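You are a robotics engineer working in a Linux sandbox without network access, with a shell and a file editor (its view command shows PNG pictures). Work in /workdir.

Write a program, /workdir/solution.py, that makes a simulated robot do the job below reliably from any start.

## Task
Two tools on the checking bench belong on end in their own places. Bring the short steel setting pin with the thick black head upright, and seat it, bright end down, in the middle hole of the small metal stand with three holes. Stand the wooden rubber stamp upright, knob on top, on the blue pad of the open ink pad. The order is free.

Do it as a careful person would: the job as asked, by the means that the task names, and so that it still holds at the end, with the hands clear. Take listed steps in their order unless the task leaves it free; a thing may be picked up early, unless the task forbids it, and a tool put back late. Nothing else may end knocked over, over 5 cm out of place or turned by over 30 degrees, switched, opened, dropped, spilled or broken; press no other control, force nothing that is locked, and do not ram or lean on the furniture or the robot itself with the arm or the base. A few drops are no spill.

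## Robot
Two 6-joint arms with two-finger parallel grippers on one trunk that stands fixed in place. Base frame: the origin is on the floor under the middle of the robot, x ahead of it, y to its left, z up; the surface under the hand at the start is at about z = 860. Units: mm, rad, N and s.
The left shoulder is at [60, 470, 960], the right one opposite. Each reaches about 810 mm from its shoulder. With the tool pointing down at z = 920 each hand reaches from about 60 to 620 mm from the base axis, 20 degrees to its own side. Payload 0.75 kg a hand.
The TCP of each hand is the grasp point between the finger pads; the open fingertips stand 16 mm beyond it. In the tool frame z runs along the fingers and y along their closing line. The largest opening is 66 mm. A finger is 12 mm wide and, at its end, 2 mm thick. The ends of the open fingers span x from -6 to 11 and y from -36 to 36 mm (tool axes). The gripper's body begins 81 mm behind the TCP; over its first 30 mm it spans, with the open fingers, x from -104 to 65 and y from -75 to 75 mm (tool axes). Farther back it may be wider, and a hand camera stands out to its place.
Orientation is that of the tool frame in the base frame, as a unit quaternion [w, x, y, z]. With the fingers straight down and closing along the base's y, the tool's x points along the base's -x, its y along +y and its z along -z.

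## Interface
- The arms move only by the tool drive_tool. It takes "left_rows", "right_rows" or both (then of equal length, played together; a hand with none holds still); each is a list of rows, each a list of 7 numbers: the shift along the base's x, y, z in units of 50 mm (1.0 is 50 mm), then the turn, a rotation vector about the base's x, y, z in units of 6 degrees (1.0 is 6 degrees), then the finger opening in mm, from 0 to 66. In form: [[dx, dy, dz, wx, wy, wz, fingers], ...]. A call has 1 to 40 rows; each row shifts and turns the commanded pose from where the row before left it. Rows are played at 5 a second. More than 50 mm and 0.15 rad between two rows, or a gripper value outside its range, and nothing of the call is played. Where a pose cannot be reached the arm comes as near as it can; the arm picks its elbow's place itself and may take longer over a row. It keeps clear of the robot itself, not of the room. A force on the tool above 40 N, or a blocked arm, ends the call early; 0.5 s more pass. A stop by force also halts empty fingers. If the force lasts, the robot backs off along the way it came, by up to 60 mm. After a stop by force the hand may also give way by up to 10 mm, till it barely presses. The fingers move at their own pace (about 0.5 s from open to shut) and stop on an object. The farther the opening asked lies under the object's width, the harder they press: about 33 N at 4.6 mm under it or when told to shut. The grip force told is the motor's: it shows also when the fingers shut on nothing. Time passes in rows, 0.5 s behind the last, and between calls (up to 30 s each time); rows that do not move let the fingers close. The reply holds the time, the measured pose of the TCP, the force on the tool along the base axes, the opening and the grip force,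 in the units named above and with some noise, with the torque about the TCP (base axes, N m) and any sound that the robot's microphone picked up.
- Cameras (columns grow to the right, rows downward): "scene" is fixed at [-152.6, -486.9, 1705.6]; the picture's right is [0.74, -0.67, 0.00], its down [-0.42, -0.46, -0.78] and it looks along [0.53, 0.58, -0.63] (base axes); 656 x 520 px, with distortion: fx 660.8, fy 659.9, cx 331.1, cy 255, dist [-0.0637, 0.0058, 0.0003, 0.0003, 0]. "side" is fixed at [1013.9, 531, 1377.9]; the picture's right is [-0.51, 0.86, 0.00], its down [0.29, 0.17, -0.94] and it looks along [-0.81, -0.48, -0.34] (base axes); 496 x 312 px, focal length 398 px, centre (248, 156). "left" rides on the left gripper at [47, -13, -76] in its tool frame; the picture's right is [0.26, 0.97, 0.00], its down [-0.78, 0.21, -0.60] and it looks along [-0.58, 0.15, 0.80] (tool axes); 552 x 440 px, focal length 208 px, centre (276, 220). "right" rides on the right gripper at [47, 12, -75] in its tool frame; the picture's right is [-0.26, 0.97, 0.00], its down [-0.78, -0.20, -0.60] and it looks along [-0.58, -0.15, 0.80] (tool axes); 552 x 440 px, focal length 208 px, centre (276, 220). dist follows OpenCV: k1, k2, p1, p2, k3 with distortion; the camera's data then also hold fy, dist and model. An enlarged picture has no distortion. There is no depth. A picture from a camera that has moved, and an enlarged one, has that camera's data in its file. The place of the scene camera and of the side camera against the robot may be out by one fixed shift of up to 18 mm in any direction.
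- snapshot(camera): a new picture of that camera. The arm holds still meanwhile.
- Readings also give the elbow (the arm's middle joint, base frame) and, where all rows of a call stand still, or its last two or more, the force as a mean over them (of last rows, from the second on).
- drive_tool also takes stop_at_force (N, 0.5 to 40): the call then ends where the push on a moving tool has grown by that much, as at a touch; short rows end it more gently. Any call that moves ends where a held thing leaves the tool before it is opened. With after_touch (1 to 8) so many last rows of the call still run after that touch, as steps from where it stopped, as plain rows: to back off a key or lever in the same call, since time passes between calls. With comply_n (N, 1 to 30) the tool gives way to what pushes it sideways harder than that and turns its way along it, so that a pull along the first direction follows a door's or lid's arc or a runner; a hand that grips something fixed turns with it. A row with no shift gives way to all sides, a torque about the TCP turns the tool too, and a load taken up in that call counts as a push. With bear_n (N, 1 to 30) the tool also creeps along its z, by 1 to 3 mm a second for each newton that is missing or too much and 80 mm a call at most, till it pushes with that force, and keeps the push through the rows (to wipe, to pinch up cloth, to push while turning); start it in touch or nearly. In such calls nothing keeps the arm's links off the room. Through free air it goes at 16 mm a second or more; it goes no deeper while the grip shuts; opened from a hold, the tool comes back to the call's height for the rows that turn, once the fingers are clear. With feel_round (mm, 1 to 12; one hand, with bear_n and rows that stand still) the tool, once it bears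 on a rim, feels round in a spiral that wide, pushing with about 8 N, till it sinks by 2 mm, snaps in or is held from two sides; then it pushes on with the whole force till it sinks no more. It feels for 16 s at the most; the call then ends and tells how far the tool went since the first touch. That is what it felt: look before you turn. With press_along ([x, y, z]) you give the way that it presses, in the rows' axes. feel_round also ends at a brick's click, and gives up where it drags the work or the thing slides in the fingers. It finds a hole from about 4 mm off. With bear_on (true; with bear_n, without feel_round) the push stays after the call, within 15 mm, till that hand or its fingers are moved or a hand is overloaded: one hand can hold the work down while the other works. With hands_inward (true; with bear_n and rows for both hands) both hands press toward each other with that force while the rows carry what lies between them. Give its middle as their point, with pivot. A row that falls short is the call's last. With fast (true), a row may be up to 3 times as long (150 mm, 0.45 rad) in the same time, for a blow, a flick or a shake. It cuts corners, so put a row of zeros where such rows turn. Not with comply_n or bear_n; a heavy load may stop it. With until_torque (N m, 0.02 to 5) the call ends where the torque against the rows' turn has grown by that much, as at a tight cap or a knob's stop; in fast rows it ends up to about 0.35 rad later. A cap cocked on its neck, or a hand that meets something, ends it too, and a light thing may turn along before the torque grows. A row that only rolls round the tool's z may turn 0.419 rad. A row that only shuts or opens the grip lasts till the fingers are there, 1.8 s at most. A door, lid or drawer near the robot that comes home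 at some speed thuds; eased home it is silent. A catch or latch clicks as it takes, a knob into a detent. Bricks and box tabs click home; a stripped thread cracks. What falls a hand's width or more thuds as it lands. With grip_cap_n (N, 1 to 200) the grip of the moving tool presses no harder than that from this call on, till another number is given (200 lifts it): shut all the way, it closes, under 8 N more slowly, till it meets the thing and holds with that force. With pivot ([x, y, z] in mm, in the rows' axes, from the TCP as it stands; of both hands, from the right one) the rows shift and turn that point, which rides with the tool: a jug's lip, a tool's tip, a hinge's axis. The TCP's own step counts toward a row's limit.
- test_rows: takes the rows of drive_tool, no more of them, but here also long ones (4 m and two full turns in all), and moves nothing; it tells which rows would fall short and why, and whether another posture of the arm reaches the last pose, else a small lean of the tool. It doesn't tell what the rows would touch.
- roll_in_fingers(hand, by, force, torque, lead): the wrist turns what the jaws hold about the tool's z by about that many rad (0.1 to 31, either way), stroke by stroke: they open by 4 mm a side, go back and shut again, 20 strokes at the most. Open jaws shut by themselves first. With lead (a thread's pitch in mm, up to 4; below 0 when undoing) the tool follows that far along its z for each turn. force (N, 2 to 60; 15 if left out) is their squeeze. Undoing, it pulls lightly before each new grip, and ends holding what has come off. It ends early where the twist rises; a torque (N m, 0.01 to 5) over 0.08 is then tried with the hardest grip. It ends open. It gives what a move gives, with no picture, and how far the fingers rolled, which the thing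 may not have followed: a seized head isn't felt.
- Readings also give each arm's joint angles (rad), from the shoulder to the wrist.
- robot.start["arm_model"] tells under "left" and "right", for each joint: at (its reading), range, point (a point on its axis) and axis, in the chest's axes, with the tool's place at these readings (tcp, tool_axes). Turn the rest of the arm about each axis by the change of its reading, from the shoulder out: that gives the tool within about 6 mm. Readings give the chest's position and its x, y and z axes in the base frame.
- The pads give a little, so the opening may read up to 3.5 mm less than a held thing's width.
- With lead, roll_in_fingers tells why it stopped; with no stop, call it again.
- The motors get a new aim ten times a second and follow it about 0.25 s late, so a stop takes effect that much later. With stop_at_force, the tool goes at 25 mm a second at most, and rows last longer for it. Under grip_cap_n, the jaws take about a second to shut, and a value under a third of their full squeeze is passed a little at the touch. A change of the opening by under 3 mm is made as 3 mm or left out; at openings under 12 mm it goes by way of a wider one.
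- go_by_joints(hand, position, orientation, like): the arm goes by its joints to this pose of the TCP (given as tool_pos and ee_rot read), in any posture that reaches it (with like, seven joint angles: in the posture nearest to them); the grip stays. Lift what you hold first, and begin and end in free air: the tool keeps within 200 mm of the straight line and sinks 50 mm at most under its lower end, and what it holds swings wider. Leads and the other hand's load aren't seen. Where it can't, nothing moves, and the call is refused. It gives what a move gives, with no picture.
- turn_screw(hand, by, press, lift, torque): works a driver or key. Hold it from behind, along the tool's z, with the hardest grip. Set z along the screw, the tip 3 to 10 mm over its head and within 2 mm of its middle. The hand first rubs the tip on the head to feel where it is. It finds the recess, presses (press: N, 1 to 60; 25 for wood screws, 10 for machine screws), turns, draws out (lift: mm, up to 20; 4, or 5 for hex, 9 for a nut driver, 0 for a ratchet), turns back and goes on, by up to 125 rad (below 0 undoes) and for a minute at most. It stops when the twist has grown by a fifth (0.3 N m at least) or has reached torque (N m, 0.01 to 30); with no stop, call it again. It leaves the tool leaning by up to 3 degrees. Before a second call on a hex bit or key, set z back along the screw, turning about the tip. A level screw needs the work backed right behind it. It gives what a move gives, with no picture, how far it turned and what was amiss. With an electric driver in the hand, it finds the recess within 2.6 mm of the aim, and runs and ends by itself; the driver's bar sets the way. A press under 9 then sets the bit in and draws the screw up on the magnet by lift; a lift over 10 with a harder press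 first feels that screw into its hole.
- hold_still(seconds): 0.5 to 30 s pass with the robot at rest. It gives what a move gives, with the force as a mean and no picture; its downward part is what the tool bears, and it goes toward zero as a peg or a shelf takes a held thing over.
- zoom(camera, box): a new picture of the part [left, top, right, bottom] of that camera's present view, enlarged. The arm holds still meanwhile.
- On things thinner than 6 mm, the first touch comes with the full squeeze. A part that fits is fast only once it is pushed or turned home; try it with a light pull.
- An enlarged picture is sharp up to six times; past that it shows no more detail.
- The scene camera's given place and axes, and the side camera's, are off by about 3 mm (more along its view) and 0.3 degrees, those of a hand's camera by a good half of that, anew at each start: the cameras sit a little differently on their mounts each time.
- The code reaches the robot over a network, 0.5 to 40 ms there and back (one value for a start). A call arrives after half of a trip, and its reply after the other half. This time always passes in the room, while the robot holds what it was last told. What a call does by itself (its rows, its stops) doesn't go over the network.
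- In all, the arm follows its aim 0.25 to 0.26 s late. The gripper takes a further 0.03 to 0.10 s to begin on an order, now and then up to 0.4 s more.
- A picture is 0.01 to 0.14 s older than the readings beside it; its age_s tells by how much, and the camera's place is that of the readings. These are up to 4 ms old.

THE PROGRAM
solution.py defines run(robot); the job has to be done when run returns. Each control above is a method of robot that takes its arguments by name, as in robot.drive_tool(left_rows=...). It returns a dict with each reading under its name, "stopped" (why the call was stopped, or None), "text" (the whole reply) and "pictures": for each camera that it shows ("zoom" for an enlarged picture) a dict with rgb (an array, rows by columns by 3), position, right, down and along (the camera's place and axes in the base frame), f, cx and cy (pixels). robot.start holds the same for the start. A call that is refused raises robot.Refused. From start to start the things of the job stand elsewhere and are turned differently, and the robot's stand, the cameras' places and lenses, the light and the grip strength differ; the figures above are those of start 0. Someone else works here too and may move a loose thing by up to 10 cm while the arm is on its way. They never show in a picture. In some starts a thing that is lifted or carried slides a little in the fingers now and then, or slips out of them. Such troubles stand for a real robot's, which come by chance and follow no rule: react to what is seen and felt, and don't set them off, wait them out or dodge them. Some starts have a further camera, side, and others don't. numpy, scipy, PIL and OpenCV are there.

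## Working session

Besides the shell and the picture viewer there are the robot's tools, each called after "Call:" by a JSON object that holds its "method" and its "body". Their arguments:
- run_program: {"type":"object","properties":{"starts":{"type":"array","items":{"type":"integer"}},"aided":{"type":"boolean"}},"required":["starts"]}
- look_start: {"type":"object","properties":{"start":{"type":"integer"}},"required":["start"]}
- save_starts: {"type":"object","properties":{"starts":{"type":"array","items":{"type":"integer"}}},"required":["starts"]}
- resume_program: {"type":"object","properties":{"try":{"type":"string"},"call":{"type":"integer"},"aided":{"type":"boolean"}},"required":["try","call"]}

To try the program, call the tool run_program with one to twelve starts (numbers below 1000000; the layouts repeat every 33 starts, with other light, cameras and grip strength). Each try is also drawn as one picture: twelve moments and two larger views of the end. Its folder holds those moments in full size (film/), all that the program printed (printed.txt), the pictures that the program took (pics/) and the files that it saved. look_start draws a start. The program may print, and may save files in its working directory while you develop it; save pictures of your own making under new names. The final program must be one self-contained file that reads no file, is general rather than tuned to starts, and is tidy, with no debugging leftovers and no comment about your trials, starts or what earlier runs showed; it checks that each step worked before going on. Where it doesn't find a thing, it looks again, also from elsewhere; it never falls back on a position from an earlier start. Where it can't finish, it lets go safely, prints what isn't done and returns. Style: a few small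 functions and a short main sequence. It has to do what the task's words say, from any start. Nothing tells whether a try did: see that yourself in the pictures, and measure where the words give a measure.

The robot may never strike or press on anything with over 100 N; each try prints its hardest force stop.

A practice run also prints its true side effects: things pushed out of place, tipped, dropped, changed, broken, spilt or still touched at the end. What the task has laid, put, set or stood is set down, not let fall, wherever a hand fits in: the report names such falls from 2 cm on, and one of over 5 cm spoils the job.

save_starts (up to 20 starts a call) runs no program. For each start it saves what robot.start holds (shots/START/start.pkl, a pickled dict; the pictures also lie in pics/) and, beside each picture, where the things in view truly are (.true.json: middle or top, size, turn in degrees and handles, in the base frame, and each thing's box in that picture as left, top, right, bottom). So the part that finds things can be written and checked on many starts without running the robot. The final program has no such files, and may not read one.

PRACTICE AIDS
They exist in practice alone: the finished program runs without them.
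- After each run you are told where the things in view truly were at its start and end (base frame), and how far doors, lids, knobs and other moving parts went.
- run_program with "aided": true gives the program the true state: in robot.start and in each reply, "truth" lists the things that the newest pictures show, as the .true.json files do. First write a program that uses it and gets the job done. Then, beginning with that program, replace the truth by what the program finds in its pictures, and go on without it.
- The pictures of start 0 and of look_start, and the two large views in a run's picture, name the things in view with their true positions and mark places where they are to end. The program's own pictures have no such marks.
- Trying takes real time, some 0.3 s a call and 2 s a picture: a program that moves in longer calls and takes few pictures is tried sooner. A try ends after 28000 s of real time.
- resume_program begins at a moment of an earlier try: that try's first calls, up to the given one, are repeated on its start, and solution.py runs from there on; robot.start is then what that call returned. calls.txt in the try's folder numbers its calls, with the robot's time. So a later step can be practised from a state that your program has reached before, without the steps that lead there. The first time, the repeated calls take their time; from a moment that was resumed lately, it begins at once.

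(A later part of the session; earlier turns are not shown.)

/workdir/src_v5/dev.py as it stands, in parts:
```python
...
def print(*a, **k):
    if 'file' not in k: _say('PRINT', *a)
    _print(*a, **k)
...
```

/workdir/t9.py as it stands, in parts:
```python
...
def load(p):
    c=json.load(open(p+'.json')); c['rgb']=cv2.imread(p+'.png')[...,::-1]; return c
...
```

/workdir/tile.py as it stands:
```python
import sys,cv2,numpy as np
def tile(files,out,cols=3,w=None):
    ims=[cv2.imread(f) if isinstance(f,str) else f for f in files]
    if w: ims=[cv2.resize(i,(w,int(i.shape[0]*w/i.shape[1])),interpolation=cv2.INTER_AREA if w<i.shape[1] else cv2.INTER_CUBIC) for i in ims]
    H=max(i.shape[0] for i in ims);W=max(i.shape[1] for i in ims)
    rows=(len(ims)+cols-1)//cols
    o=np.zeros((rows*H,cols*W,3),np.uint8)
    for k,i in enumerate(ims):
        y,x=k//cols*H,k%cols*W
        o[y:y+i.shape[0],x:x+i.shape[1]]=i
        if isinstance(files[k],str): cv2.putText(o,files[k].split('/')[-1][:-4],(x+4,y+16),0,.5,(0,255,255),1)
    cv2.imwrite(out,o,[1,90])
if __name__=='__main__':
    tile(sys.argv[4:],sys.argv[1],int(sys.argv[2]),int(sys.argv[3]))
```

Call:
{"method": "run_program", "body": {"starts": [116,117,118,119,121,122,124,125,126,127,128,129]}}

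```text
start 116: the program ran to its end; ended at 172 s after 126 calls; force stops 0; side effects: none; picture: runs/029_start116/film.png
truly, at the start (base frame, mm): setting pin middle [484.0, -119.0, 871.0], turned -89.0 degrees; middle pin stand hole top [430.0, -270.0, 872.0], turned -90.0 degrees; rubber stamp middle [492.0, 20.0, 897.0], turned -90.0 degrees; ink pad top [345.0, 232.0, 874.0], turned -136.0 degrees; pin stand middle [430.0, -270.0, 879.0], turned -90.0 degrees; left battery catch middle [650.0, -608.0, 1077.0], turned to 0.0 degrees (shut 0.0, open 50.0); ink pad middle [370.0, 206.0, 868.0], turned -136.0 degrees; battery pack middle [650.0, -640.0, 1096.0], turned -90.0 degrees; right battery catch middle [650.0, -672.0, 1077.0], turned to 0.0 degrees (shut 0.0, open 50.0); left bench drawer middle [398.0, 347.0, 741.0], slid to 0.0 (shut 0.0, open 360.0); scanner tool head middle [649.0, -642.0, 965.0], turned -90.0 degrees
truly, at the end (base frame, mm): setting pin middle [432.0, -269.0, 912.0], turned 68.0 degrees; middle pin stand hole top [431.0, -269.0, 872.0], turned -90.0 degrees; rubber stamp middle [346.0, 232.0, 913.0], turned -136.0 degrees; ink pad top [345.0, 232.0, 874.0], turned -136.0 degrees; pin stand middle [431.0, -269.0, 879.0], turned -90.0 degrees; left battery catch middle [650.0, -608.0, 1077.0], turned to 0.0 degrees (shut 0.0, open 50.0); ink pad middle [370.0, 206.0, 868.0], turned -136.0 degrees; battery pack middle [650.0, -640.0, 1096.0], turned -90.0 degrees; right battery catch middle [650.0, -672.0, 1077.0], turned to 0.0 degrees (shut 0.0, open 50.0); scanner switch middle [614.0, -632.0, 905.0], slid to 0.0 (shut 0.0, open 16.0); left bench drawer middle [398.0, 347.0, 741.0], slid to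 0.0 (shut 0.0, open 360.0)
truly, parts that move: left battery catch turns from 0 (shut) to 50 (open) degrees: 0 at the start, 0 to 0 on the way, 0 at the end; right battery catch turns from 0 (shut) to 50 (open) degrees: 0 at the start, 0 to 0 on the way, 0 at the end; left bench drawer slides from 0 (shut) to 360 (open) mm: 0 at the start, 0 to 0 on the way, 0 at the end; middle bench drawer slides from 0 (shut) to 360 (open) mm: 0 at the start, 0 to 0 on the way, 0 at the end; scanner switch slides from 0 (shut) to 16 (open) mm: 0 at the start, 0 to 0 on the way, 0 at the end

start 117: the program ran to its end; ended at 170 s after 129 calls; force stops 0; side effects: none; picture: runs/029_start117/film.png
truly, at the start (base frame, mm): setting pin middle [484.0, -19.0, 871.0], turned -89.0 degrees; middle pin stand hole top [430.0, -170.0, 872.0], turned -90.0 degrees; rubber stamp middle [492.0, 120.0, 897.0], turned -90.0 degrees; ink pad top [343.0, 241.0, 874.0], turned 29.0 degrees; left battery catch middle [650.0, -508.0, 1077.0], turned to 0.0 degrees (shut 0.0, open 50.0); battery pack middle [650.0, -540.0, 1096.0], turned -90.0 degrees; ink pad middle [325.0, 273.0, 868.0], turned 29.0 degrees; right battery catch middle [650.0, -572.0, 1077.0], turned to 0.0 degrees (shut 0.0, open 50.0); scanner switch middle [614.0, -532.0, 905.0], slid to 0.0 (shut 0.0, open 16.0); scanner tool head middle [649.0, -542.0, 965.0], turned -90.0 degrees; left bench drawer middle [398.0, 447.0, 741.0], slid to 0.0 (shut 0.0, open 360.0); pin stand middle [430.0, -170.0, 879.0], turned -90.0 degrees; right bench drawer middle [398.0, -588.0, 741.0], slid to 0.0 (shut 0.0, open 360.0)
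truly, at the end (base frame, mm): setting pin middle [431.0, -169.0, 912.0], turned 80.0 degrees; middle pin stand hole top [431.0, -169.0, 872.0], turned -90.0 degrees; rubber stamp middle [341.0, 239.0, 913.0], turned 29.0 degrees; ink pad top [343.0, 241.0, 874.0], turned 29.0 degrees; ink pad middle [325.0, 273.0, 868.0], turned 29.0 degrees; left battery catch middle [650.0, -508.0, 1077.0], turned to 0.0 degrees (shut 0.0, open 50.0); battery pack middle [650.0, -540.0, 1096.0], turned -90.0 degrees; right battery catch middle [650.0, -572.0, 1077.0], turned to 0.0 degrees (shut 0.0, open 50.0); scanner switch middle [614.0, -532.0, 905.0], slid to 0.0 (shut 0.0, open 16.0); scanner tool head middle [649.0, -542.0, 965.0], turned -90.0 degrees; pin stand middle [431.0, -169.0, 879.0], turned -90.0 degrees
truly, parts that move: left battery catch turns from 0 (shut) to 50 (open) degrees: 0 at the start, 0 to 0 on the way, 0 at the end; right battery catch turns from 0 (shut) to 50 (open) degrees: 0 at the start, 0 to 0 on the way, 0 at the end; scanner switch slides from 0 (shut) to 16 (open) mm: 0 at the start, 0 to 0 on the way, 0 at the end; left bench drawer slides from 0 (shut) to 360 (open) mm: 0 at the start, 0 to 0 on the way, 0 at the end; right bench drawer slides from 0 (shut) to 360 (open) mm: 0 at the start, 0 to 0 on the way, 0 at the end; middle bench drawer slides from 0 (shut) to 360 (open) mm: 0 at the start, 0 to 0 on the way, 0 at the end

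start 118: the program ran to its end; ended at 174 s after 122 calls; force stops 0; side effects: none; picture: runs/029_start118/film.png
truly, at the start (base frame, mm): setting pin middle [484.0, -119.0, 871.0], turned -89.0 degrees; middle pin stand hole top [430.0, -270.0, 872.0], turned -90.0 degrees; rubber stamp middle [492.0, 20.0, 897.0], turned -90.0 degrees; ink pad top [467.0, 172.0, 874.0], turned 142.0 degrees; pin stand middle [430.0, -270.0, 879.0], turned -90.0 degrees; left battery catch middle [650.0, -608.0, 1077.0], turned to 0.0 degrees (shut 0.0, open 50.0); battery pack middle [650.0, -640.0, 1096.0], turned -90.0 degrees; right battery catch middle [650.0, -672.0, 1077.0], turned to 0.0 degrees (shut 0.0, open 50.0); scanner switch middle [614.0, -632.0, 905.0], slid to 0.0 (shut 0.0, open 16.0); left bench drawer middle [398.0, 347.0, 741.0], slid to 0.0 (shut 0.0, open 360.0); scanner tool head middle [649.0, -642.0, 965.0], turned -90.0 degrees
truly, at the end (base frame, mm): setting pin middle [432.0, -267.0, 912.0], turned 61.0 degrees; middle pin stand hole top [431.0, -268.0, 872.0], turned -90.0 degrees; rubber stamp middle [461.0, 173.0, 913.0], turned -37.0 degrees; ink pad top [467.0, 172.0, 874.0], turned 143.0 degrees; pin stand middle [431.0, -268.0, 879.0], turned -90.0 degrees; left battery catch middle [650.0, -608.0, 1077.0], turned to 0.0 degrees (shut 0.0, open 50.0); battery pack middle [650.0, -640.0, 1096.0], turned -90.0 degrees; right battery catch middle [650.0, -672.0, 1077.0], turned to 0.0 degrees (shut 0.0, open 50.0)
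truly, parts that move: left battery catch turns from 0 (shut) to 50 (open) degrees: 0 at the start, 0 to 0 on the way, 0 at the end; right battery catch turns from 0 (shut) to 50 (open) degrees: 0 at the start, 0 to 0 on the way, 0 at the end; scanner switch slides from 0 (shut) to 16 (open) mm: 0 at the start, 0 to 0 on the way, 0 at the end; left bench drawer slides from 0 (shut) to 360 (open) mm: 0 at the start, 0 to 0 on the way, 0 at the end; middle bench drawer slides from 0 (shut) to 360 (open) mm: 0 at the start, 0 to 0 on the way, 0 at the end

start 119: the program ran to its end; ended at 199 s after 138 calls; force stops 0; side effects: none; picture: runs/029_start119/film.png
truly, at the start (base frame, mm): setting pin middle [484.0, -69.0, 871.0], turned -89.0 degrees; middle pin stand hole top [430.0, -220.0, 872.0], turned -90.0 degrees; rubber stamp middle [492.0, 70.0, 897.0], turned -90.0 degrees; ink pad top [357.0, 184.0, 874.0], turned -2.0 degrees; left battery catch middle [650.0, -558.0, 1077.0], turned to 0.0 degrees (shut 0.0, open 50.0); battery pack middle [650.0, -590.0, 1096.0], turned -90.0 degrees; right battery catch middle [650.0, -622.0, 1077.0], turned to 0.0 degrees (shut 0.0, open 50.0); pin stand middle [430.0, -220.0, 879.0], turned -90.0 degrees; ink pad middle [358.0, 220.0, 868.0], turned -2.0 degrees; scanner switch middle [614.0, -582.0, 905.0], slid to 0.0 (shut 0.0, open 16.0); scanner tool head middle [649.0, -592.0, 965.0], turned -90.0 degrees; left bench drawer middle [398.0, 397.0, 741.0], slid to 0.0 (shut 0.0, open 360.0)
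truly, at the end (base frame, mm): setting pin middle [433.0, -221.0, 912.0], turned 83.0 degrees; middle pin stand hole top [432.0, -221.0, 872.0], turned -90.0 degrees; rubber stamp middle [357.0, 182.0, 913.0], turned -2.0 degrees; ink pad top [357.0, 184.0, 874.0], turned -2.0 degrees; left battery catch middle [650.0, -558.0, 1077.0], turned to 0.0 degrees (shut 0.0, open 50.0); battery pack middle [650.0, -590.0, 1096.0], turned -90.0 degrees; ink pad middle [358.0, 220.0, 868.0], turned -2.0 degrees; right battery catch middle [650.0, -622.0, 1077.0], turned to 0.0 degrees (shut 0.0, open 50.0); pin stand middle [432.0, -221.0, 879.0], turned -90.0 degrees; left bench drawer middle [398.0, 397.0, 741.0], slid to 0.0 (shut 0.0, open 360.0); scanner tool head middle [649.0, -592.0, 965.0], turned -90.0 degrees
truly, parts that move: left battery catch turns from 0 (shut) to 50 (open) degrees: 0 at the start, 0 to 0 on the way, 0 at the end; right battery catch turns from 0 (shut) to 50 (open) degrees: 0 at the start, 0 to 0 on the way, 0 at the end; scanner switch slides from 0 (shut) to 16 (open) mm: 0 at the start, 0 to 0 on the way, 0 at the end; left bench drawer slides from 0 (shut) to 360 (open) mm: 0 at the start, 0 to 0 on the way, 0 at the end; middle bench drawer slides from 0 (shut) to 360 (open) mm: 0 at the start, 0 to 0 on the way, 0 at the end

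start 121: the program ran to its end; ended at 197 s after 143 calls; force stops 0; side effects: none; picture: runs/029_start121/film.png
truly, at the start (base frame, mm): setting pin middle [534.0, -19.0, 871.0], turned -89.0 degrees; middle pin stand hole top [480.0, -170.0, 872.0], turned -90.0 degrees; rubber stamp middle [542.0, 120.0, 897.0], turned -90.0 degrees; ink pad top [499.0, 388.0, 874.0], turned 118.0 degrees; ink pad middle [467.0, 371.0, 868.0], turned 118.0 degrees; left battery catch middle [700.0, -508.0, 1077.0], turned to 0.0 degrees (shut 0.0, open 50.0); battery pack middle [700.0, -540.0, 1096.0], turned -90.0 degrees; right battery catch middle [700.0, -572.0, 1077.0], turned to 0.0 degrees (shut 0.0, open 50.0); left bench drawer middle [448.0, 447.0, 741.0], slid to 0.0 (shut 0.0, open 360.0)
truly, at the end (base frame, mm): setting pin middle [482.0, -168.0, 912.0], turned 69.0 degrees; middle pin stand hole top [482.0, -169.0, 872.0], turned -90.0 degrees; rubber stamp middle [500.0, 386.0, 913.0], turned -61.0 degrees; ink pad top [499.0, 388.0, 874.0], turned 118.0 degrees; ink pad middle [467.0, 371.0, 868.0], turned 118.0 degrees; left battery catch middle [700.0, -508.0, 1077.0], turned to 0.0 degrees (shut 0.0, open 50.0); battery pack middle [700.0, -540.0, 1096.0], turned -90.0 degrees; right battery catch middle [700.0, -572.0, 1077.0], turned to 0.0 degrees (shut 0.0, open 50.0)
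truly, parts that move: left battery catch turns from 0 (shut) to 50 (open) degrees: 0 at the start, 0 to 0 on the way, 0 at the end; right battery catch turns from 0 (shut) to 50 (open) degrees: 0 at the start, 0 to 0 on the way, 0 at the end; left bench drawer slides from 0 (shut) to 360 (open) mm: 0 at the start, 0 to 0 on the way, 0 at the end; middle bench drawer slides from 0 (shut) to 360 (open) mm: 0 at the start, 0 to 0 on the way, 0 at the end; scanner switch slides from 0 (shut) to 16 (open) mm: 0 at the start, 0 to 0 on the way, 0 at the end
the left arm stopped short: stopped in row 8 (left hand): the held thing left the tool; the commanded pose is now the measured one

start 122: the program ran to its end; ended at 178 s after 123 calls; force stops 0; side effects: none; picture: runs/029_start122/film.png
truly, at the start (base frame, mm): setting pin middle [484.0, -69.0, 871.0], turned -89.0 degrees; middle pin stand hole top [430.0, -220.0, 872.0], turned -90.0 degrees; rubber stamp middle [502.0, 54.0, 900.0], turned -104.0 degrees; ink pad top [421.0, 199.0, 874.0], turned -171.0 degrees; left battery catch middle [650.0, -558.0, 1077.0], turned to 0.0 degrees (shut 0.0, open 50.0); battery pack middle [650.0, -590.0, 1096.0], turned -90.0 degrees; right battery catch middle [650.0, -622.0, 1077.0], turned to 0.0 degrees (shut 0.0, open 50.0); pin stand middle [430.0, -220.0, 879.0], turned -90.0 degrees; ink pad middle [426.0, 163.0, 868.0], turned -171.0 degrees; scanner tool head middle [649.0, -592.0, 965.0], turned -90.0 degrees; left bench drawer middle [398.0, 397.0, 741.0], slid to 0.0 (shut 0.0, open 360.0)
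truly, at the end (base frame, mm): setting pin middle [433.0, -220.0, 912.0], turned 83.0 degrees; middle pin stand hole top [432.0, -220.0, 872.0], turned -90.0 degrees; rubber stamp middle [421.0, 195.0, 913.0], turned 8.0 degrees; ink pad top [421.0, 199.0, 874.0], turned -171.0 degrees; left battery catch middle [650.0, -558.0, 1077.0], turned to 0.0 degrees (shut 0.0, open 50.0); battery pack middle [650.0, -590.0, 1096.0], turned -90.0 degrees; right battery catch middle [650.0, -622.0, 1077.0], turned to 0.0 degrees (shut 0.0, open 50.0); pin stand middle [432.0, -220.0, 879.0], turned -90.0 degrees; ink pad middle [426.0, 163.0, 868.0], turned -171.0 degrees; scanner tool head middle [649.0, -592.0, 965.0], turned -90.0 degrees
truly, parts that move: left battery catch turns from 0 (shut) to 50 (open) degrees: 0 at the start, 0 to 0 on the way, 0 at the end; right battery catch turns from 0 (shut) to 50 (open) degrees: 0 at the start, 0 to 0 on the way, 0 at the end; left bench drawer slides from 0 (shut) to 360 (open) mm: 0 at the start, 0 to 0 on the way, 0 at the end; middle bench drawer slides from 0 (shut) to 360 (open) mm: 0 at the start, 0 to 0 on the way, 0 at the end; scanner switch slides from 0 (shut) to 16 (open) mm: 0 at the start, 0 to 0 on the way, 0 at the end

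start 124: the program ran to its end; ended at 174 s after 119 calls; force stops 0; side effects: none; picture: runs/029_start124/film.png
truly, at the start (base frame, mm): setting pin middle [484.0, -69.0, 871.0], turned -89.0 degrees; middle pin stand hole top [430.0, -220.0, 872.0], turned -90.0 degrees; rubber stamp middle [492.0, 70.0, 897.0], turned -90.0 degrees; ink pad top [423.0, 366.0, 874.0], turned 100.0 degrees; ink pad middle [387.0, 359.0, 868.0], turned 100.0 degrees; left battery catch middle [650.0, -558.0, 1077.0], turned to 0.0 degrees (shut 0.0, open 50.0); battery pack middle [650.0, -590.0, 1096.0], turned -90.0 degrees; right battery catch middle [650.0, -622.0, 1077.0], turned to 0.0 degrees (shut 0.0, open 50.0); pin stand middle [430.0, -220.0, 879.0], turned -90.0 degrees; scanner tool head middle [649.0, -592.0, 965.0], turned -90.0 degrees; left bench drawer middle [398.0, 397.0, 741.0], slid to 0.0 (shut 0.0, open 360.0)
truly, at the end (base frame, mm): setting pin middle [433.0, -218.0, 912.0], turned 67.0 degrees; middle pin stand hole top [432.0, -219.0, 872.0], turned -90.0 degrees; rubber stamp middle [420.0, 363.0, 913.0], turned -80.0 degrees; ink pad top [423.0, 366.0, 874.0], turned 100.0 degrees; ink pad middle [387.0, 359.0, 868.0], turned 100.0 degrees; left battery catch middle [650.0, -558.0, 1077.0], turned to 0.0 degrees (shut 0.0, open 50.0); battery pack middle [650.0, -590.0, 1096.0], turned -90.0 degrees; right battery catch middle [650.0, -622.0, 1077.0], turned to 0.0 degrees (shut 0.0, open 50.0); pin stand middle [432.0, -219.0, 879.0], turned -90.0 degrees; scanner tool head middle [649.0, -592.0, 965.0], turned -90.0 degrees
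truly, parts that move: left battery catch turns from 0 (shut) to 50 (open) degrees: 0 at the start, 0 to 0 on the way, 0 at the end; right battery catch turns from 0 (shut) to 50 (open) degrees: 0 at the start, 0 to 0 on the way, 0 at the end; left bench drawer slides from 0 (shut) to 360 (open) mm: 0 at the start, 0 to 0 on the way, 0 at the end; middle bench drawer slides from 0 (shut) to 360 (open) mm: 0 at the start, 0 to 0 on the way, 0 at the end; scanner switch slides from 0 (shut) to 16 (open) mm: 0 at the start, 0 to 0 on the way, 0 at the end

start 125: the program ran to its end; ended at 218 s after 153 calls; force stops 0; side effects: none; picture: runs/029_start125/film.png
truly, at the start (base frame, mm): setting pin middle [534.0, -119.0, 871.0], turned -89.0 degrees; middle pin stand hole top [480.0, -270.0, 872.0], turned -90.0 degrees; rubber stamp middle [542.0, 20.0, 897.0], turned -90.0 degrees; ink pad top [458.0, 252.0, 874.0], turned -20.0 degrees; pin stand middle [480.0, -270.0, 879.0], turned -90.0 degrees; ink pad middle [471.0, 286.0, 868.0], turned -20.0 degrees; left battery catch middle [700.0, -608.0, 1077.0], turned to 0.0 degrees (shut 0.0, open 50.0); battery pack middle [700.0, -640.0, 1096.0], turned -90.0 degrees
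truly, at the end (base frame, mm): setting pin middle [481.0, -270.0, 912.0], turned 64.0 degrees; middle pin stand hole top [480.0, -270.0, 872.0], turned -90.0 degrees; rubber stamp middle [459.0, 249.0, 913.0], turned -21.0 degrees; ink pad top [458.0, 252.0, 874.0], turned -20.0 degrees; ink pad middle [471.0, 286.0, 868.0], turned -20.0 degrees; pin stand middle [480.0, -270.0, 879.0], turned -90.0 degrees; left battery catch middle [700.0, -608.0, 1077.0], turned to 0.0 degrees (shut 0.0, open 50.0); battery pack middle [700.0, -640.0, 1096.0], turned -90.0 degrees
truly, parts that move: left battery catch turns from 0 (shut) to 50 (open) degrees: 0 at the start, 0 to 0 on the way, 0 at the end; middle bench drawer slides from 0 (shut) to 360 (open) mm: 0 at the start, 0 to 0 on the way, 0 at the end; scanner switch slides from 0 (shut) to 16 (open) mm: 0 at the start, 0 to 0 on the way, 0 at the end; left bench drawer slides from 0 (shut) to 360 (open) mm: 0 at the start, 0 to 0 on the way, 0 at the end

start 126: the program ran to its end; ended at 166 s after 119 calls; force stops 0; side effects: none; picture: runs/029_start126/film.png
truly, at the start (base frame, mm): setting pin middle [534.0, -69.0, 871.0], turned -89.0 degrees; middle pin stand hole top [480.0, -220.0, 872.0], turned -90.0 degrees; rubber stamp middle [542.0, 70.0, 897.0], turned -90.0 degrees; ink pad top [425.0, 279.0, 874.0], turned -140.0 degrees; ink pad middle [448.0, 251.0, 868.0], turned -140.0 degrees; left battery catch middle [700.0, -558.0, 1077.0], turned to 0.0 degrees (shut 0.0, open 50.0); pin stand middle [480.0, -220.0, 879.0], turned -90.0 degrees; battery pack middle [700.0, -590.0, 1096.0], turned -90.0 degrees; right battery catch middle [700.0, -622.0, 1077.0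], turned to 0.0 degrees (shut 0.0, open 50.0); left bench drawer middle [448.0, 397.0, 741.0], slid to 0.0 (shut 0.0, open 360.0)
truly, at the end (base frame, mm): setting pin middle [482.0, -219.0, 912.0], turned 66.0 degrees; middle pin stand hole top [481.0, -220.0, 872.0], turned -90.0 degrees; rubber stamp middle [425.0, 277.0, 913.0], turned 38.0 degrees; ink pad top [424.0, 278.0, 874.0], turned -140.0 degrees; ink pad middle [448.0, 251.0, 868.0], turned -140.0 degrees; left battery catch middle [700.0, -558.0, 1077.0], turned to 0.0 degrees (shut 0.0, open 50.0); pin stand middle [481.0, -220.0, 879.0], turned -90.0 degrees; battery pack middle [700.0, -590.0, 1096.0], turned -90.0 degrees; right battery catch middle [700.0, -622.0, 1077.0], turned to 0.0 degrees (shut 0.0, open 50.0)
truly, parts that move: left battery catch turns from 0 (shut) to 50 (open) degrees: 0 at the start, 0 to 0 on the way, 0 at the end; right battery catch turns from 0 (shut) to 50 (open) degrees: 0 at the start, 0 to 0 on the way, 0 at the end; left bench drawer slides from 0 (shut) to 360 (open) mm: 0 at the start, 0 to 0 on the way, 0 at the end; middle bench drawer slides from 0 (shut) to 360 (open) mm: 0 at the start, 0 to 0 on the way, 0 at the end; scanner switch slides from 0 (shut) to 16 (open) mm: 0 at the start, 0 to 0 on the way, 0 at the end

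start 127: the program ran to its end; ended at 439 s after 288 calls; force stops 0; side effects: none; picture: runs/029_start127/film.png
truly, at the start (base frame, mm): setting pin middle [484.0, -69.0, 871.0], turned -89.0 degrees; middle pin stand hole top [430.0, -220.0, 872.0], turned -90.0 degrees; rubber stamp middle [492.0, 70.0, 897.0], turned -90.0 degrees; ink pad top [316.0, 289.0, 874.0], turned -143.0 degrees; ink pad middle [338.0, 260.0, 868.0], turned -143.0 degrees; left battery catch middle [650.0, -558.0, 1077.0], turned to 0.0 degrees (shut 0.0, open 50.0); battery pack middle [650.0, -590.0, 1096.0], turned -90.0 degrees; right battery catch middle [650.0, -622.0, 1077.0], turned to 0.0 degrees (shut 0.0, open 50.0); pin stand middle [430.0, -220.0, 879.0], turned -90.0 degrees; scanner tool head middle [649.0, -592.0, 965.0], turned -90.0 degrees; left bench drawer middle [398.0, 397.0, 741.0], slid to 0.0 (shut 0.0, open 360.0)
truly, at the end (base frame, mm): setting pin middle [432.0, -218.0, 912.0], turned 144.0 degrees; middle pin stand hole top [431.0, -219.0, 872.0], turned -90.0 degrees; rubber stamp middle [317.0, 289.0, 913.0], turned -143.0 degrees; ink pad top [316.0, 289.0, 874.0], turned -143.0 degrees; ink pad middle [338.0, 260.0, 868.0], turned -143.0 degrees; left battery catch middle [650.0, -558.0, 1077.0], turned to 0.0 degrees (shut 0.0, open 50.0); battery pack middle [650.0, -590.0, 1096.0], turned -90.0 degrees; right battery catch middle [650.0, -622.0, 1077.0], turned to 0.0 degrees (shut 0.0, open 50.0); pin stand middle [431.0, -219.0, 879.0], turned -90.0 degrees; scanner tool head middle [649.0, -592.0, 965.0], turned -90.0 degrees; left bench drawer middle [398.0, 397.0, 741.0], slid to 0.0 (shut 0.0, open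 360.0)
truly, parts that move: left battery catch turns from 0 (shut) to 50 (open) degrees: 0 at the start, 0 to 0 on the way, 0 at the end; right battery catch turns from 0 (shut) to 50 (open) degrees: 0 at the start, 0 to 0 on the way, 0 at the end; left bench drawer slides from 0 (shut) to 360 (open) mm: 0 at the start, 0 to 0 on the way, 0 at the end; scanner switch slides from 0 (shut) to 16 (open) mm: 0 at the start, 0 to 0 on the way, 0 at the end
the right arm stopped short: stopped in row 7 (right hand): the held thing left the tool; the commanded pose is now the measured one
the setting pin is no longer where it was
the right arm stopped short: stopped in row 4 (right hand): the held thing left the tool; the commanded pose is now the measured one
the right arm stopped short: stopped in row 9 (right hand): the held thing left the tool; the commanded pose is now the measured one
the right arm stopped short: stopped in row 7 (right hand): the held thing left the tool; the commanded pose is now the measured one

start 128: the program ran to its end; ended at 239 s after 167 calls; force stops 0; side effects: none; picture: runs/029_start128/film.png
truly, at the start (base frame, mm): setting pin middle [534.0, -69.0, 871.0], turned -89.0 degrees; middle pin stand hole top [480.0, -220.0, 872.0], turned -90.0 degrees; rubber stamp middle [542.0, 70.0, 897.0], turned -90.0 degrees; ink pad top [366.0, 170.0, 874.0], turned 178.0 degrees; left battery catch middle [700.0, -558.0, 1077.0], turned to 0.0 degrees (shut 0.0, open 50.0); pin stand middle [480.0, -220.0, 879.0], turned -90.0 degrees; battery pack middle [700.0, -590.0, 1096.0], turned -90.0 degrees; right battery catch middle [700.0, -622.0, 1077.0], turned to 0.0 degrees (shut 0.0, open 50.0); ink pad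 middle [365.0, 134.0, 868.0], turned 178.0 degrees; left bench drawer middle [448.0, 397.0, 741.0], slid to 0.0 (shut 0.0, open 360.0)
truly, at the end (base frame, mm): setting pin middle [482.0, -218.0, 912.0], turned -84.0 degrees; middle pin stand hole top [481.0, -219.0, 872.0], turned -90.0 degrees; rubber stamp middle [364.0, 170.0, 913.0], turned -4.0 degrees; ink pad top [365.0, 171.0, 874.0], turned 176.0 degrees; left battery catch middle [700.0, -558.0, 1077.0], turned to 0.0 degrees (shut 0.0, open 50.0); battery pack middle [700.0, -590.0, 1096.0], turned -90.0 degrees; pin stand middle [481.0, -219.0, 879.0], turned -90.0 degrees; ink pad middle [362.0, 135.0, 868.0], turned 176.0 degrees; right battery catch middle [700.0, -622.0, 1077.0], turned to 0.0 degrees (shut 0.0, open 50.0); left bench drawer middle [448.0, 397.0, 741.0], slid to 0.0 (shut 0.0, open 360.0)
truly, parts that move: left battery catch turns from 0 (shut) to 50 (open) degrees: 0 at the start, 0 to 0 on the way, 0 at the end; right battery catch turns from 0 (shut) to 50 (open) degrees: 0 at the start, 0 to 0 on the way, 0 at the end; left bench drawer slides from 0 (shut) to 360 (open) mm: 0 at the start, 0 to 0 on the way, 0 at the end; middle bench drawer slides from 0 (shut) to 360 (open) mm: 0 at the start, 0 to 0 on the way, 0 at the end; scanner switch slides from 0 (shut) to 16 (open) mm: 0 at the start, 0 to 0 on the way, 0 at the end
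the right arm stopped short: stopped in row 5 (right hand): the held thing left the tool; the commanded pose is now the measured one

start 129: the program ran to its end; ended at 5373 s after 4046 calls; force stops 0; side effects: none; picture: runs/029_start129/film.png
truly, at the start (base frame, mm): setting pin middle [484.0, -69.0, 871.0], turned -89.0 degrees; middle pin stand hole top [430.0, -220.0, 872.0], turned -90.0 degrees; rubber stamp middle [485.0, 77.0, 895.0], turned -72.0 degrees; ink pad top [522.0, 168.0, 874.0], turned -167.0 degrees; pin stand middle [430.0, -220.0, 879.0], turned -90.0 degrees; left bench drawer middle [398.0, 397.0, 741.0], slid to 0.0 (shut 0.0, open 360.0)
truly, at the end (base frame, mm): setting pin middle [526.0, -62.0, 871.0], turned -132.0 degrees; middle pin stand hole top [430.0, -220.0, 872.0], turned -90.0 degrees; rubber stamp middle [487.0, 162.0, 913.0], turned -78.0 degrees; ink pad top [522.0, 168.0, 874.0], turned -167.0 degrees; left battery catch middle [650.0, -559.0, 1077.0], turned to 0.0 degrees (shut 0.0, open 50.0); battery pack middle [650.0, -590.0, 1096.0], turned -90.0 degrees; pin stand middle [430.0, -220.0, 879.0], turned -90.0 degrees; right battery catch middle [650.0, -622.0, 1077.0], turned to 0.0 degrees (shut 0.0, open 50.0); scanner switch middle [614.0, -582.0, 905.0], slid to 0.0 (shut 0.0, open 16.0); scanner tool head middle [649.0, -592.0, 965.0], turned -90.0 degrees
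truly, parts that move: left bench drawer slides from 0 (shut) to 360 (open) mm: 0 at the start, 0 to 0 on the way, 0 at the end; middle bench drawer slides from 0 (shut) to 360 (open) mm: 0 at the start, 0 to 0 on the way, 0 at the end; left battery catch turns from 0 (shut) to 50 (open) degrees: 0 at the start, 0 to 0 on the way, 0 at the end; right battery catch turns from 0 (shut) to 50 (open) degrees: 0 at the start, 0 to 0 on the way, 0 at the end; scanner switch slides from 0 (shut) to 16 (open) mm: 0 at the start, 0 to 0 on the way, 0 at the end
the right arm stopped short: stopped in row 11 (right hand): the held thing left the tool; the commanded pose is now the measured one
cannot see the setting pin
cannot see the setting pin
cannot see the setting pin
cannot see the setting pin
the setting pin is not where it seemed to be
cannot see the setting pin
cannot see the setting pin
the setting pin is not where it seemed to be
the setting pin is not where it seemed to be
the setting pin is not where it seemed to be
cannot see the setting pin
the setting pin is not where it seemed to be
the setting pin is not where it seemed to be
the setting pin is not where it seemed to be
cannot see the setting pin
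not done: the setting pin is not in its place
the rubber stamp is no longer where it was
```

```bash
cd /workdir && head -50 runs/029_start129/calls.txt | tr '\n' ';'; echo; cat > views.py <<'E'
import json,glob,os,sys
d=f'/workdir/runs/{sys.argv[1]}/pics/'
fs=sorted(glob.glob(d+'*.json'),key=lambda f:int(os.path.basename(f).split('_')[0]))
print(len(fs))
seen=[]
for f in fs:
    j=json.load(open(f)); n=os.path.basename(f)[:-5]
    p=j.get('position')
    key=tuple(round(v/8) for v in p)
    if not any(max(abs(a-b) for a,b in zip(key,k))<=1 for k in seen):
        seen.append(key); print(n,p,[round(v,2) for v in j['along']])
E
python3 views.py 029_start129
```

```text
1 0.0 s snapshot;2 0.3 s zoom;3 0.8 s zoom;4 1.7 s zoom;5 2.6 s zoom;6 3.1 s zoom;7 7.2 s drive_tool;8 7.2 s snapshot;9 7.3 s zoom;10 10.8 s drive_tool;11 10.9 s snapshot;12 11.0 s zoom;13 12.8 s drive_tool;14 19.6 s drive_tool;15 19.6 s zoom;16 21.4 s drive_tool;17 21.4 s zoom;18 23.0 s drive_tool;19 23.1 s zoom;20 24.6 s drive_tool;21 24.6 s zoom;22 25.7 s drive_tool;23 25.7 s zoom;24 26.6 s drive_tool;25 27.9 s drive_tool;26 29.7 s drive_tool;27 31.6 s drive_tool;28 31.6 s zoom;29 35.8 s drive_tool;30 36.9 s drive_tool;31 38.5 s drive_tool;32 41.4 s drive_tool;33 47.1 s drive_tool;34 47.1 s snapshot;35 47.2 s zoom;36 47.8 s zoom;37 48.4 s zoom;38 49.1 s zoom;39 49.6 s zoom;40 50.5 s zoom;41 56.4 s drive_tool;42 56.4 s snapshot;43 56.6 s zoom;44 57.1 s zoom;45 58.0 s zoom;46 58.5 s zoom;47 59.0 s zoom;48 59.7 s snapshot;49 59.7 s zoom;50 60.4 s zoom;
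3265
000_left [253.9, 458.4, 1233.3] [0.57, 0.15, -0.81]
000_scene [944.9, 104.5, 1755.6] [-0.66, -0.01, -0.75]
000_side [653.1, -648.5, 1380.6] [-0.42, 0.8, -0.42]
000_right [202.0, -136.8, 1286.8] [0.57, -0.16, -0.8]
009_right [371.2, -67.4, 1053.2] [0.81, -0.16, -0.57]
012_right [355.0, -214.1, 1091.9] [0.71, -0.14, -0.69]
018_zoom [427.5, -74.8, 1005.7] [0.0, 0.13, -0.99]
020_zoom [442.4, -69.8, 986.1] [-0.01, 0.15, -0.99]
022_zoom [455.1, -69.2, 973.0] [-0.07, 0.15, -0.99]
041_right [390.1, -85.7, 1076.4] [0.69, -0.2, -0.7]
065_right [334.4, -123.2, 1142.8] [0.68, -0.17, -0.71]
074_left [328.8, 117.0, 1133.3] [0.7, 0.17, -0.69]
084_right [326.7, -320.5, 1144.4] [0.69, -0.16, -0.71]
092_left [327.6, 315.6, 1138.2] [0.69, 0.16, -0.7]
102_right [269.5, -26.9, 1103.8] [0.9, 0.06, -0.44]
149_right [369.4, -179.7, 1103.2] [0.7, -0.16, -0.7]
681_left [351.9, 40.5, 1082.2] [0.82, 0.16, -0.56]
1375_left [357.1, 71.5, 1082.1] [0.83, -0.06, -0.56]
1588_left [379.2, 84.6, 1072.6] [0.82, -0.04, -0.57]
1593_zoom [427.7, 84.2, 1029.1] [0.78, 0.15, -0.61]
1595_zoom [432.7, 81.9, 999.9] [0.76, 0.13, -0.63]
1597_zoom [438.7, 74.9, 978.4] [0.76, 0.12, -0.64]
1604_zoom [270.6, 42.4, 954.1] [0.77, 0.63, 0.13]
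1614_left [272.1, 86.8, 1123.3] [0.71, 0.15, -0.68]
1618_left [447.0, 144.0, 1071.8] [0.7, 0.15, -0.69]
1623_zoom [300.1, 42.6, 1029.1] [0.48, 0.72, -0.5]
1625_zoom [297.9, 39.6, 1005.0] [0.5, 0.72, -0.48]
1627_zoom [299.2, 42.8, 988.4] [0.51, 0.71, -0.48]
1629_zoom [299.9, 44.4, 979.7] [0.52, 0.72, -0.46]
1634_zoom [430.8, 149.1, 1050.8] [0.78, 0.3, -0.55]
1638_zoom [441.9, 147.1, 1024.4] [0.67, 0.29, -0.69]
1645_zoom [445.6, 146.6, 1010.2] [0.65, 0.28, -0.7]
1649_zoom [427.6, 134.2, 1085.4] [0.75, 0.36, -0.56]
1814_left [395.5, 76.9, 1062.9] [0.8, 0.17, -0.57]
1881_left [373.2, 44.1, 1044.0] [0.82, 0.4, -0.41]
2018_left [391.2, 62.0, 1057.9] [0.81, 0.17, -0.57]
2290_left [397.5, 141.9, 1083.9] [0.54, -0.63, -0.56]
2564_left [303.8, -4.4, 1030.8] [0.88, 0.4, -0.25]
2631_left [436.4, 162.3, 1060.6] [0.52, -0.62, -0.58]
3147_left [373.9, 30.4, 1036.0] [0.82, 0.4, -0.41]
3215_left [442.9, 179.0, 1064.0] [0.53, -0.63, -0.58]
4083_left [387.7, 155.9, 1110.3] [0.81, 0.17, -0.57]
4088_left [423.4, 165.2, 1072.1] [0.82, 0.15, -0.55]
4093_zoom [433.1, 117.3, 1053.4] [0.61, 0.53, -0.59]
4095_left [432.6, 164.3, 1121.6] [0.71, 0.15, -0.69]
```

View /workdir/runs/029_start129/film.png

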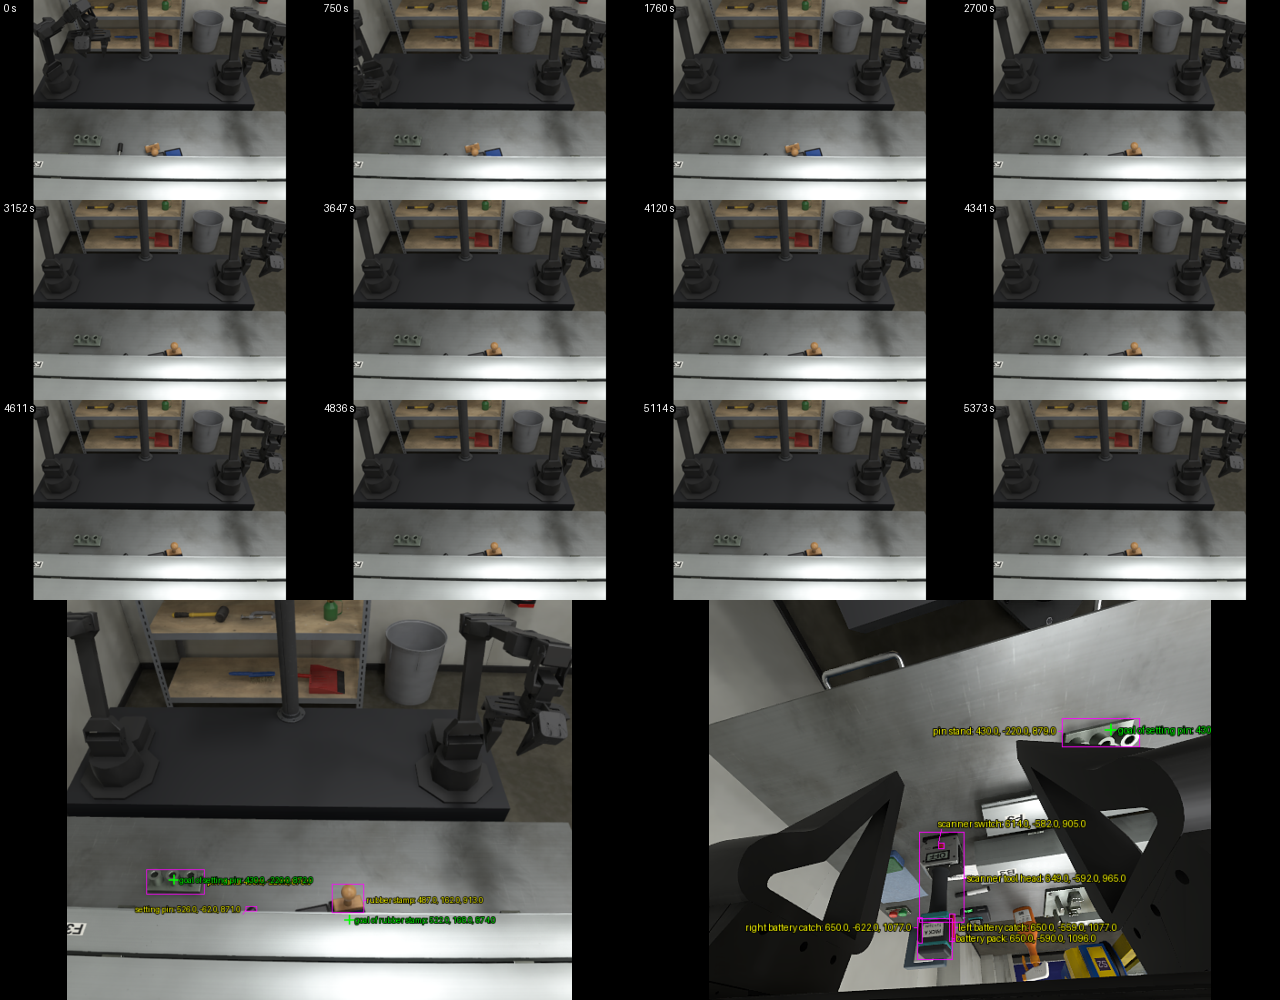

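```bash
cd /workdir && cat > mont.py <<'E'
from PIL import Image, ImageDraw
import sys,numpy as np
d=f'/workdir/runs/{sys.argv[1]}/pics/'
names=sys.argv[2:]
W=552;H=440;c=3
S=Image.new('RGB',(W*c,H*((len(names)+c-1)//c)))
for i,n in enumerate(names):
    im=Image.open(d+n+'.png').convert('RGB')
    im=Image.fromarray((255*(np.array(im)/255)**.7).astype('uint8'))
    im.thumbnail((W,H)); ImageDraw.Draw(im).text((4,4),n,fill=(255,255,0))
    S.paste(im,((i%c)*W,(i//c)*H))
S.save('/workdir/v/m.jpg',quality=88)
E
ls runs/029_start129/pics | sort -n | grep png | sed -n 20,60p | tr '\n' ' '; python3 mont.py 029_start129 041_right 042_zoom 065_right 102_right 000_side 681_left
```

```text
033_zoom.png 041_right.png 042_zoom.png 043_zoom.png 044_zoom.png 045_zoom.png 046_zoom.png 047_zoom.png 050_scene.png 051_zoom.png 052_zoom.png 053_zoom.png 054_zoom.png 055_zoom.png 056_side.png 057_zoom.png 058_zoom.png 059_zoom.png 060_zoom.png 062_zoom.png 065_right.png 066_zoom.png 067_zoom.png 068_zoom.png 069_zoom.png 070_zoom.png 074_left.png 075_zoom.png 076_zoom.png 078_zoom.png 079_zoom.png 080_zoom.png 084_right.png 085_zoom.png 086_zoom.png 087_zoom.png 088_zoom.png 092_left.png 093_zoom.png 094_zoom.png 095_zoom.png 
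```

View /workdir/v/m.jpg

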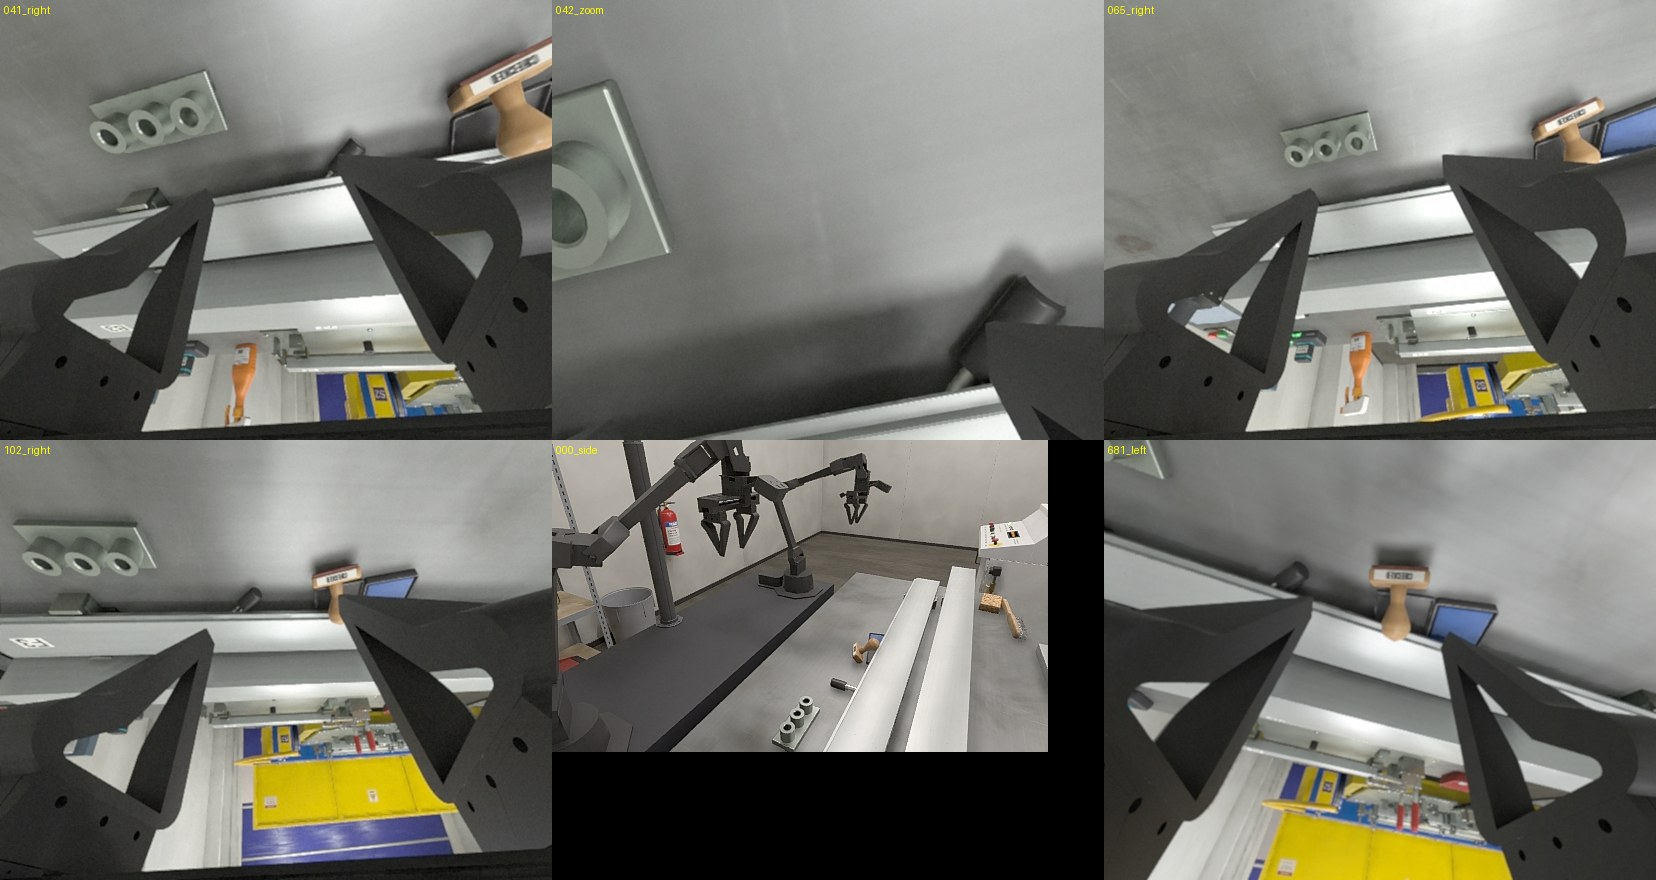

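```bash
cd /workdir && cat dv.py; ls *.py *.sh; ls runs/029_start129/pics | sort -n | grep png | sed -n 60,90p | tr '\n' ' '; cat runs/029_start129/pics/102_right.json; cat runs/029_start129/pics/103_zoom.json
```

```text
import pickle,json,os,sys,time
src=''.join(open(f'/workdir/src/{n}.py').read() for n in os.environ.get('PARTS','geo shapes vision').split())
exec(src)
from tile import tile
np.set_printoptions(suppress=True,precision=2,linewidth=160)
S=sorted(int(d) for d in os.listdir('/workdir/shots'))
def start(s): return pickle.load(open(f'/workdir/shots/{s}/start.pkl','rb'))
def truth(s):
    out={}
    for c in ('scene','side','left','right'):
        f=f'/workdir/shots/{s}/pics/000_{c}.true.json'
        if os.path.exists(f):
            for t in json.load(open(f))['things']:
                if t['name']=='ink pad' and 'top' not in t: out['padbox']=t
                else: out[t['name']]=t
    if 'pin stand' not in out: out['pin stand']={'centre':list(np.array(out['setting pin']['centre'])+(-54,-151,8)),'yaw':-90}
    return out
def tcentre(t): return np.array(t.get('centre',t.get('top')))
def overlay(pic,thing,T,text='',r=None,size=330):
    c=thing.centre(T); r=r or thing.radius*1.35
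    v=View(pic,c,r,size/2/r)
    u,w=np.meshgrid(*[np.arange(-v.c,v.c+1.)]*2)
    uv=(project(pic,v.eye+np.dstack([u,w,np.full_like(u,v.f)])@v.axes.T)-.5).astype(np.float32)
    im=cv2.remap(np.ascontiguousarray(pic['rgb'][...,::-1]),uv,None,cv2.INTER_LINEAR)
    im=(255*(im/255.)**.75).astype(np.uint8)
    P,n,l,seen=v.outline(thing,T,5)
    for (a,b),s in zip(v.project(P),seen):
        if abs(a)+abs(b)<5000: cv2.circle(im,(int(a*16),int(b*16)),12,(0,0,255) if s else (255,128,0),-1,cv2.LINE_AA,4)
    cv2.putText(im,text,(3,14),0,.45,(0,255,255),1)
    return im
arm0.py
base.py
dv.py
e1.py
e2.py
e3.py
e4.py
e5.py
e6.py
e7.py
e8.py
e9.py
ed.py
exp.py
lg.sh
mk.sh
mont.py
pin.sh
shapefit.py
sheet.py
solution.py
summ.py
t1.py
t10.py
t11.py
t12.py
t13.py
t14.py
t15.py
t16.py
t17.py
t18.py
t19.py
t2.py
t20.py
t21.py
t22.py
t23.py
t24.py
t25.py
t26.py
t27.py
t28.py
t29.py
t3.py
t30.py
t31.py
t32.py
t33.py
t34.py
t35.py
t36.py
t37.py
t38.py
t39.py
t4.py
t40.py
t41.py
t42.py
t5.py
t6.py
t7.py
t8.py
t9.py
tile.py
views.py
vis0.py
095_zoom.png 096_zoom.png 097_zoom.png 102_right.png 103_zoom.png 104_zoom.png 105_zoom.png 106_zoom.png 107_zoom.png 110_scene.png 111_zoom.png 112_zoom.png 113_zoom.png 114_zoom.png 115_zoom.png 116_side.png 117_zoom.png 118_zoom.png 119_zoom.png 120_zoom.png 121_zoom.png 124_right.png 125_zoom.png 126_zoom.png 127_zoom.png 128_zoom.png 129_zoom.png 133_left.png 134_zoom.png 135_zoom.png 136_zoom.png {"position": [269.5, -26.9, 1103.8], "right": [-0.0249, 0.9955, 0.0923], "down": [0.4398, -0.0719, 0.8952], "along": [0.8978, 0.0629, -0.436], "f": 207.9, "cx": 276.0, "cy": 220.0, "age_s": 0.049}{"position": [269.4, -26.7, 1103.7], "right": [-0.025, 0.9954, 0.0928], "down": [0.4387, -0.0724, 0.8957], "along": [0.8983, 0.063, -0.4348], "f": 876.0, "cx": 67.4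, "cy": 603.5, "age_s": 0.033}
```

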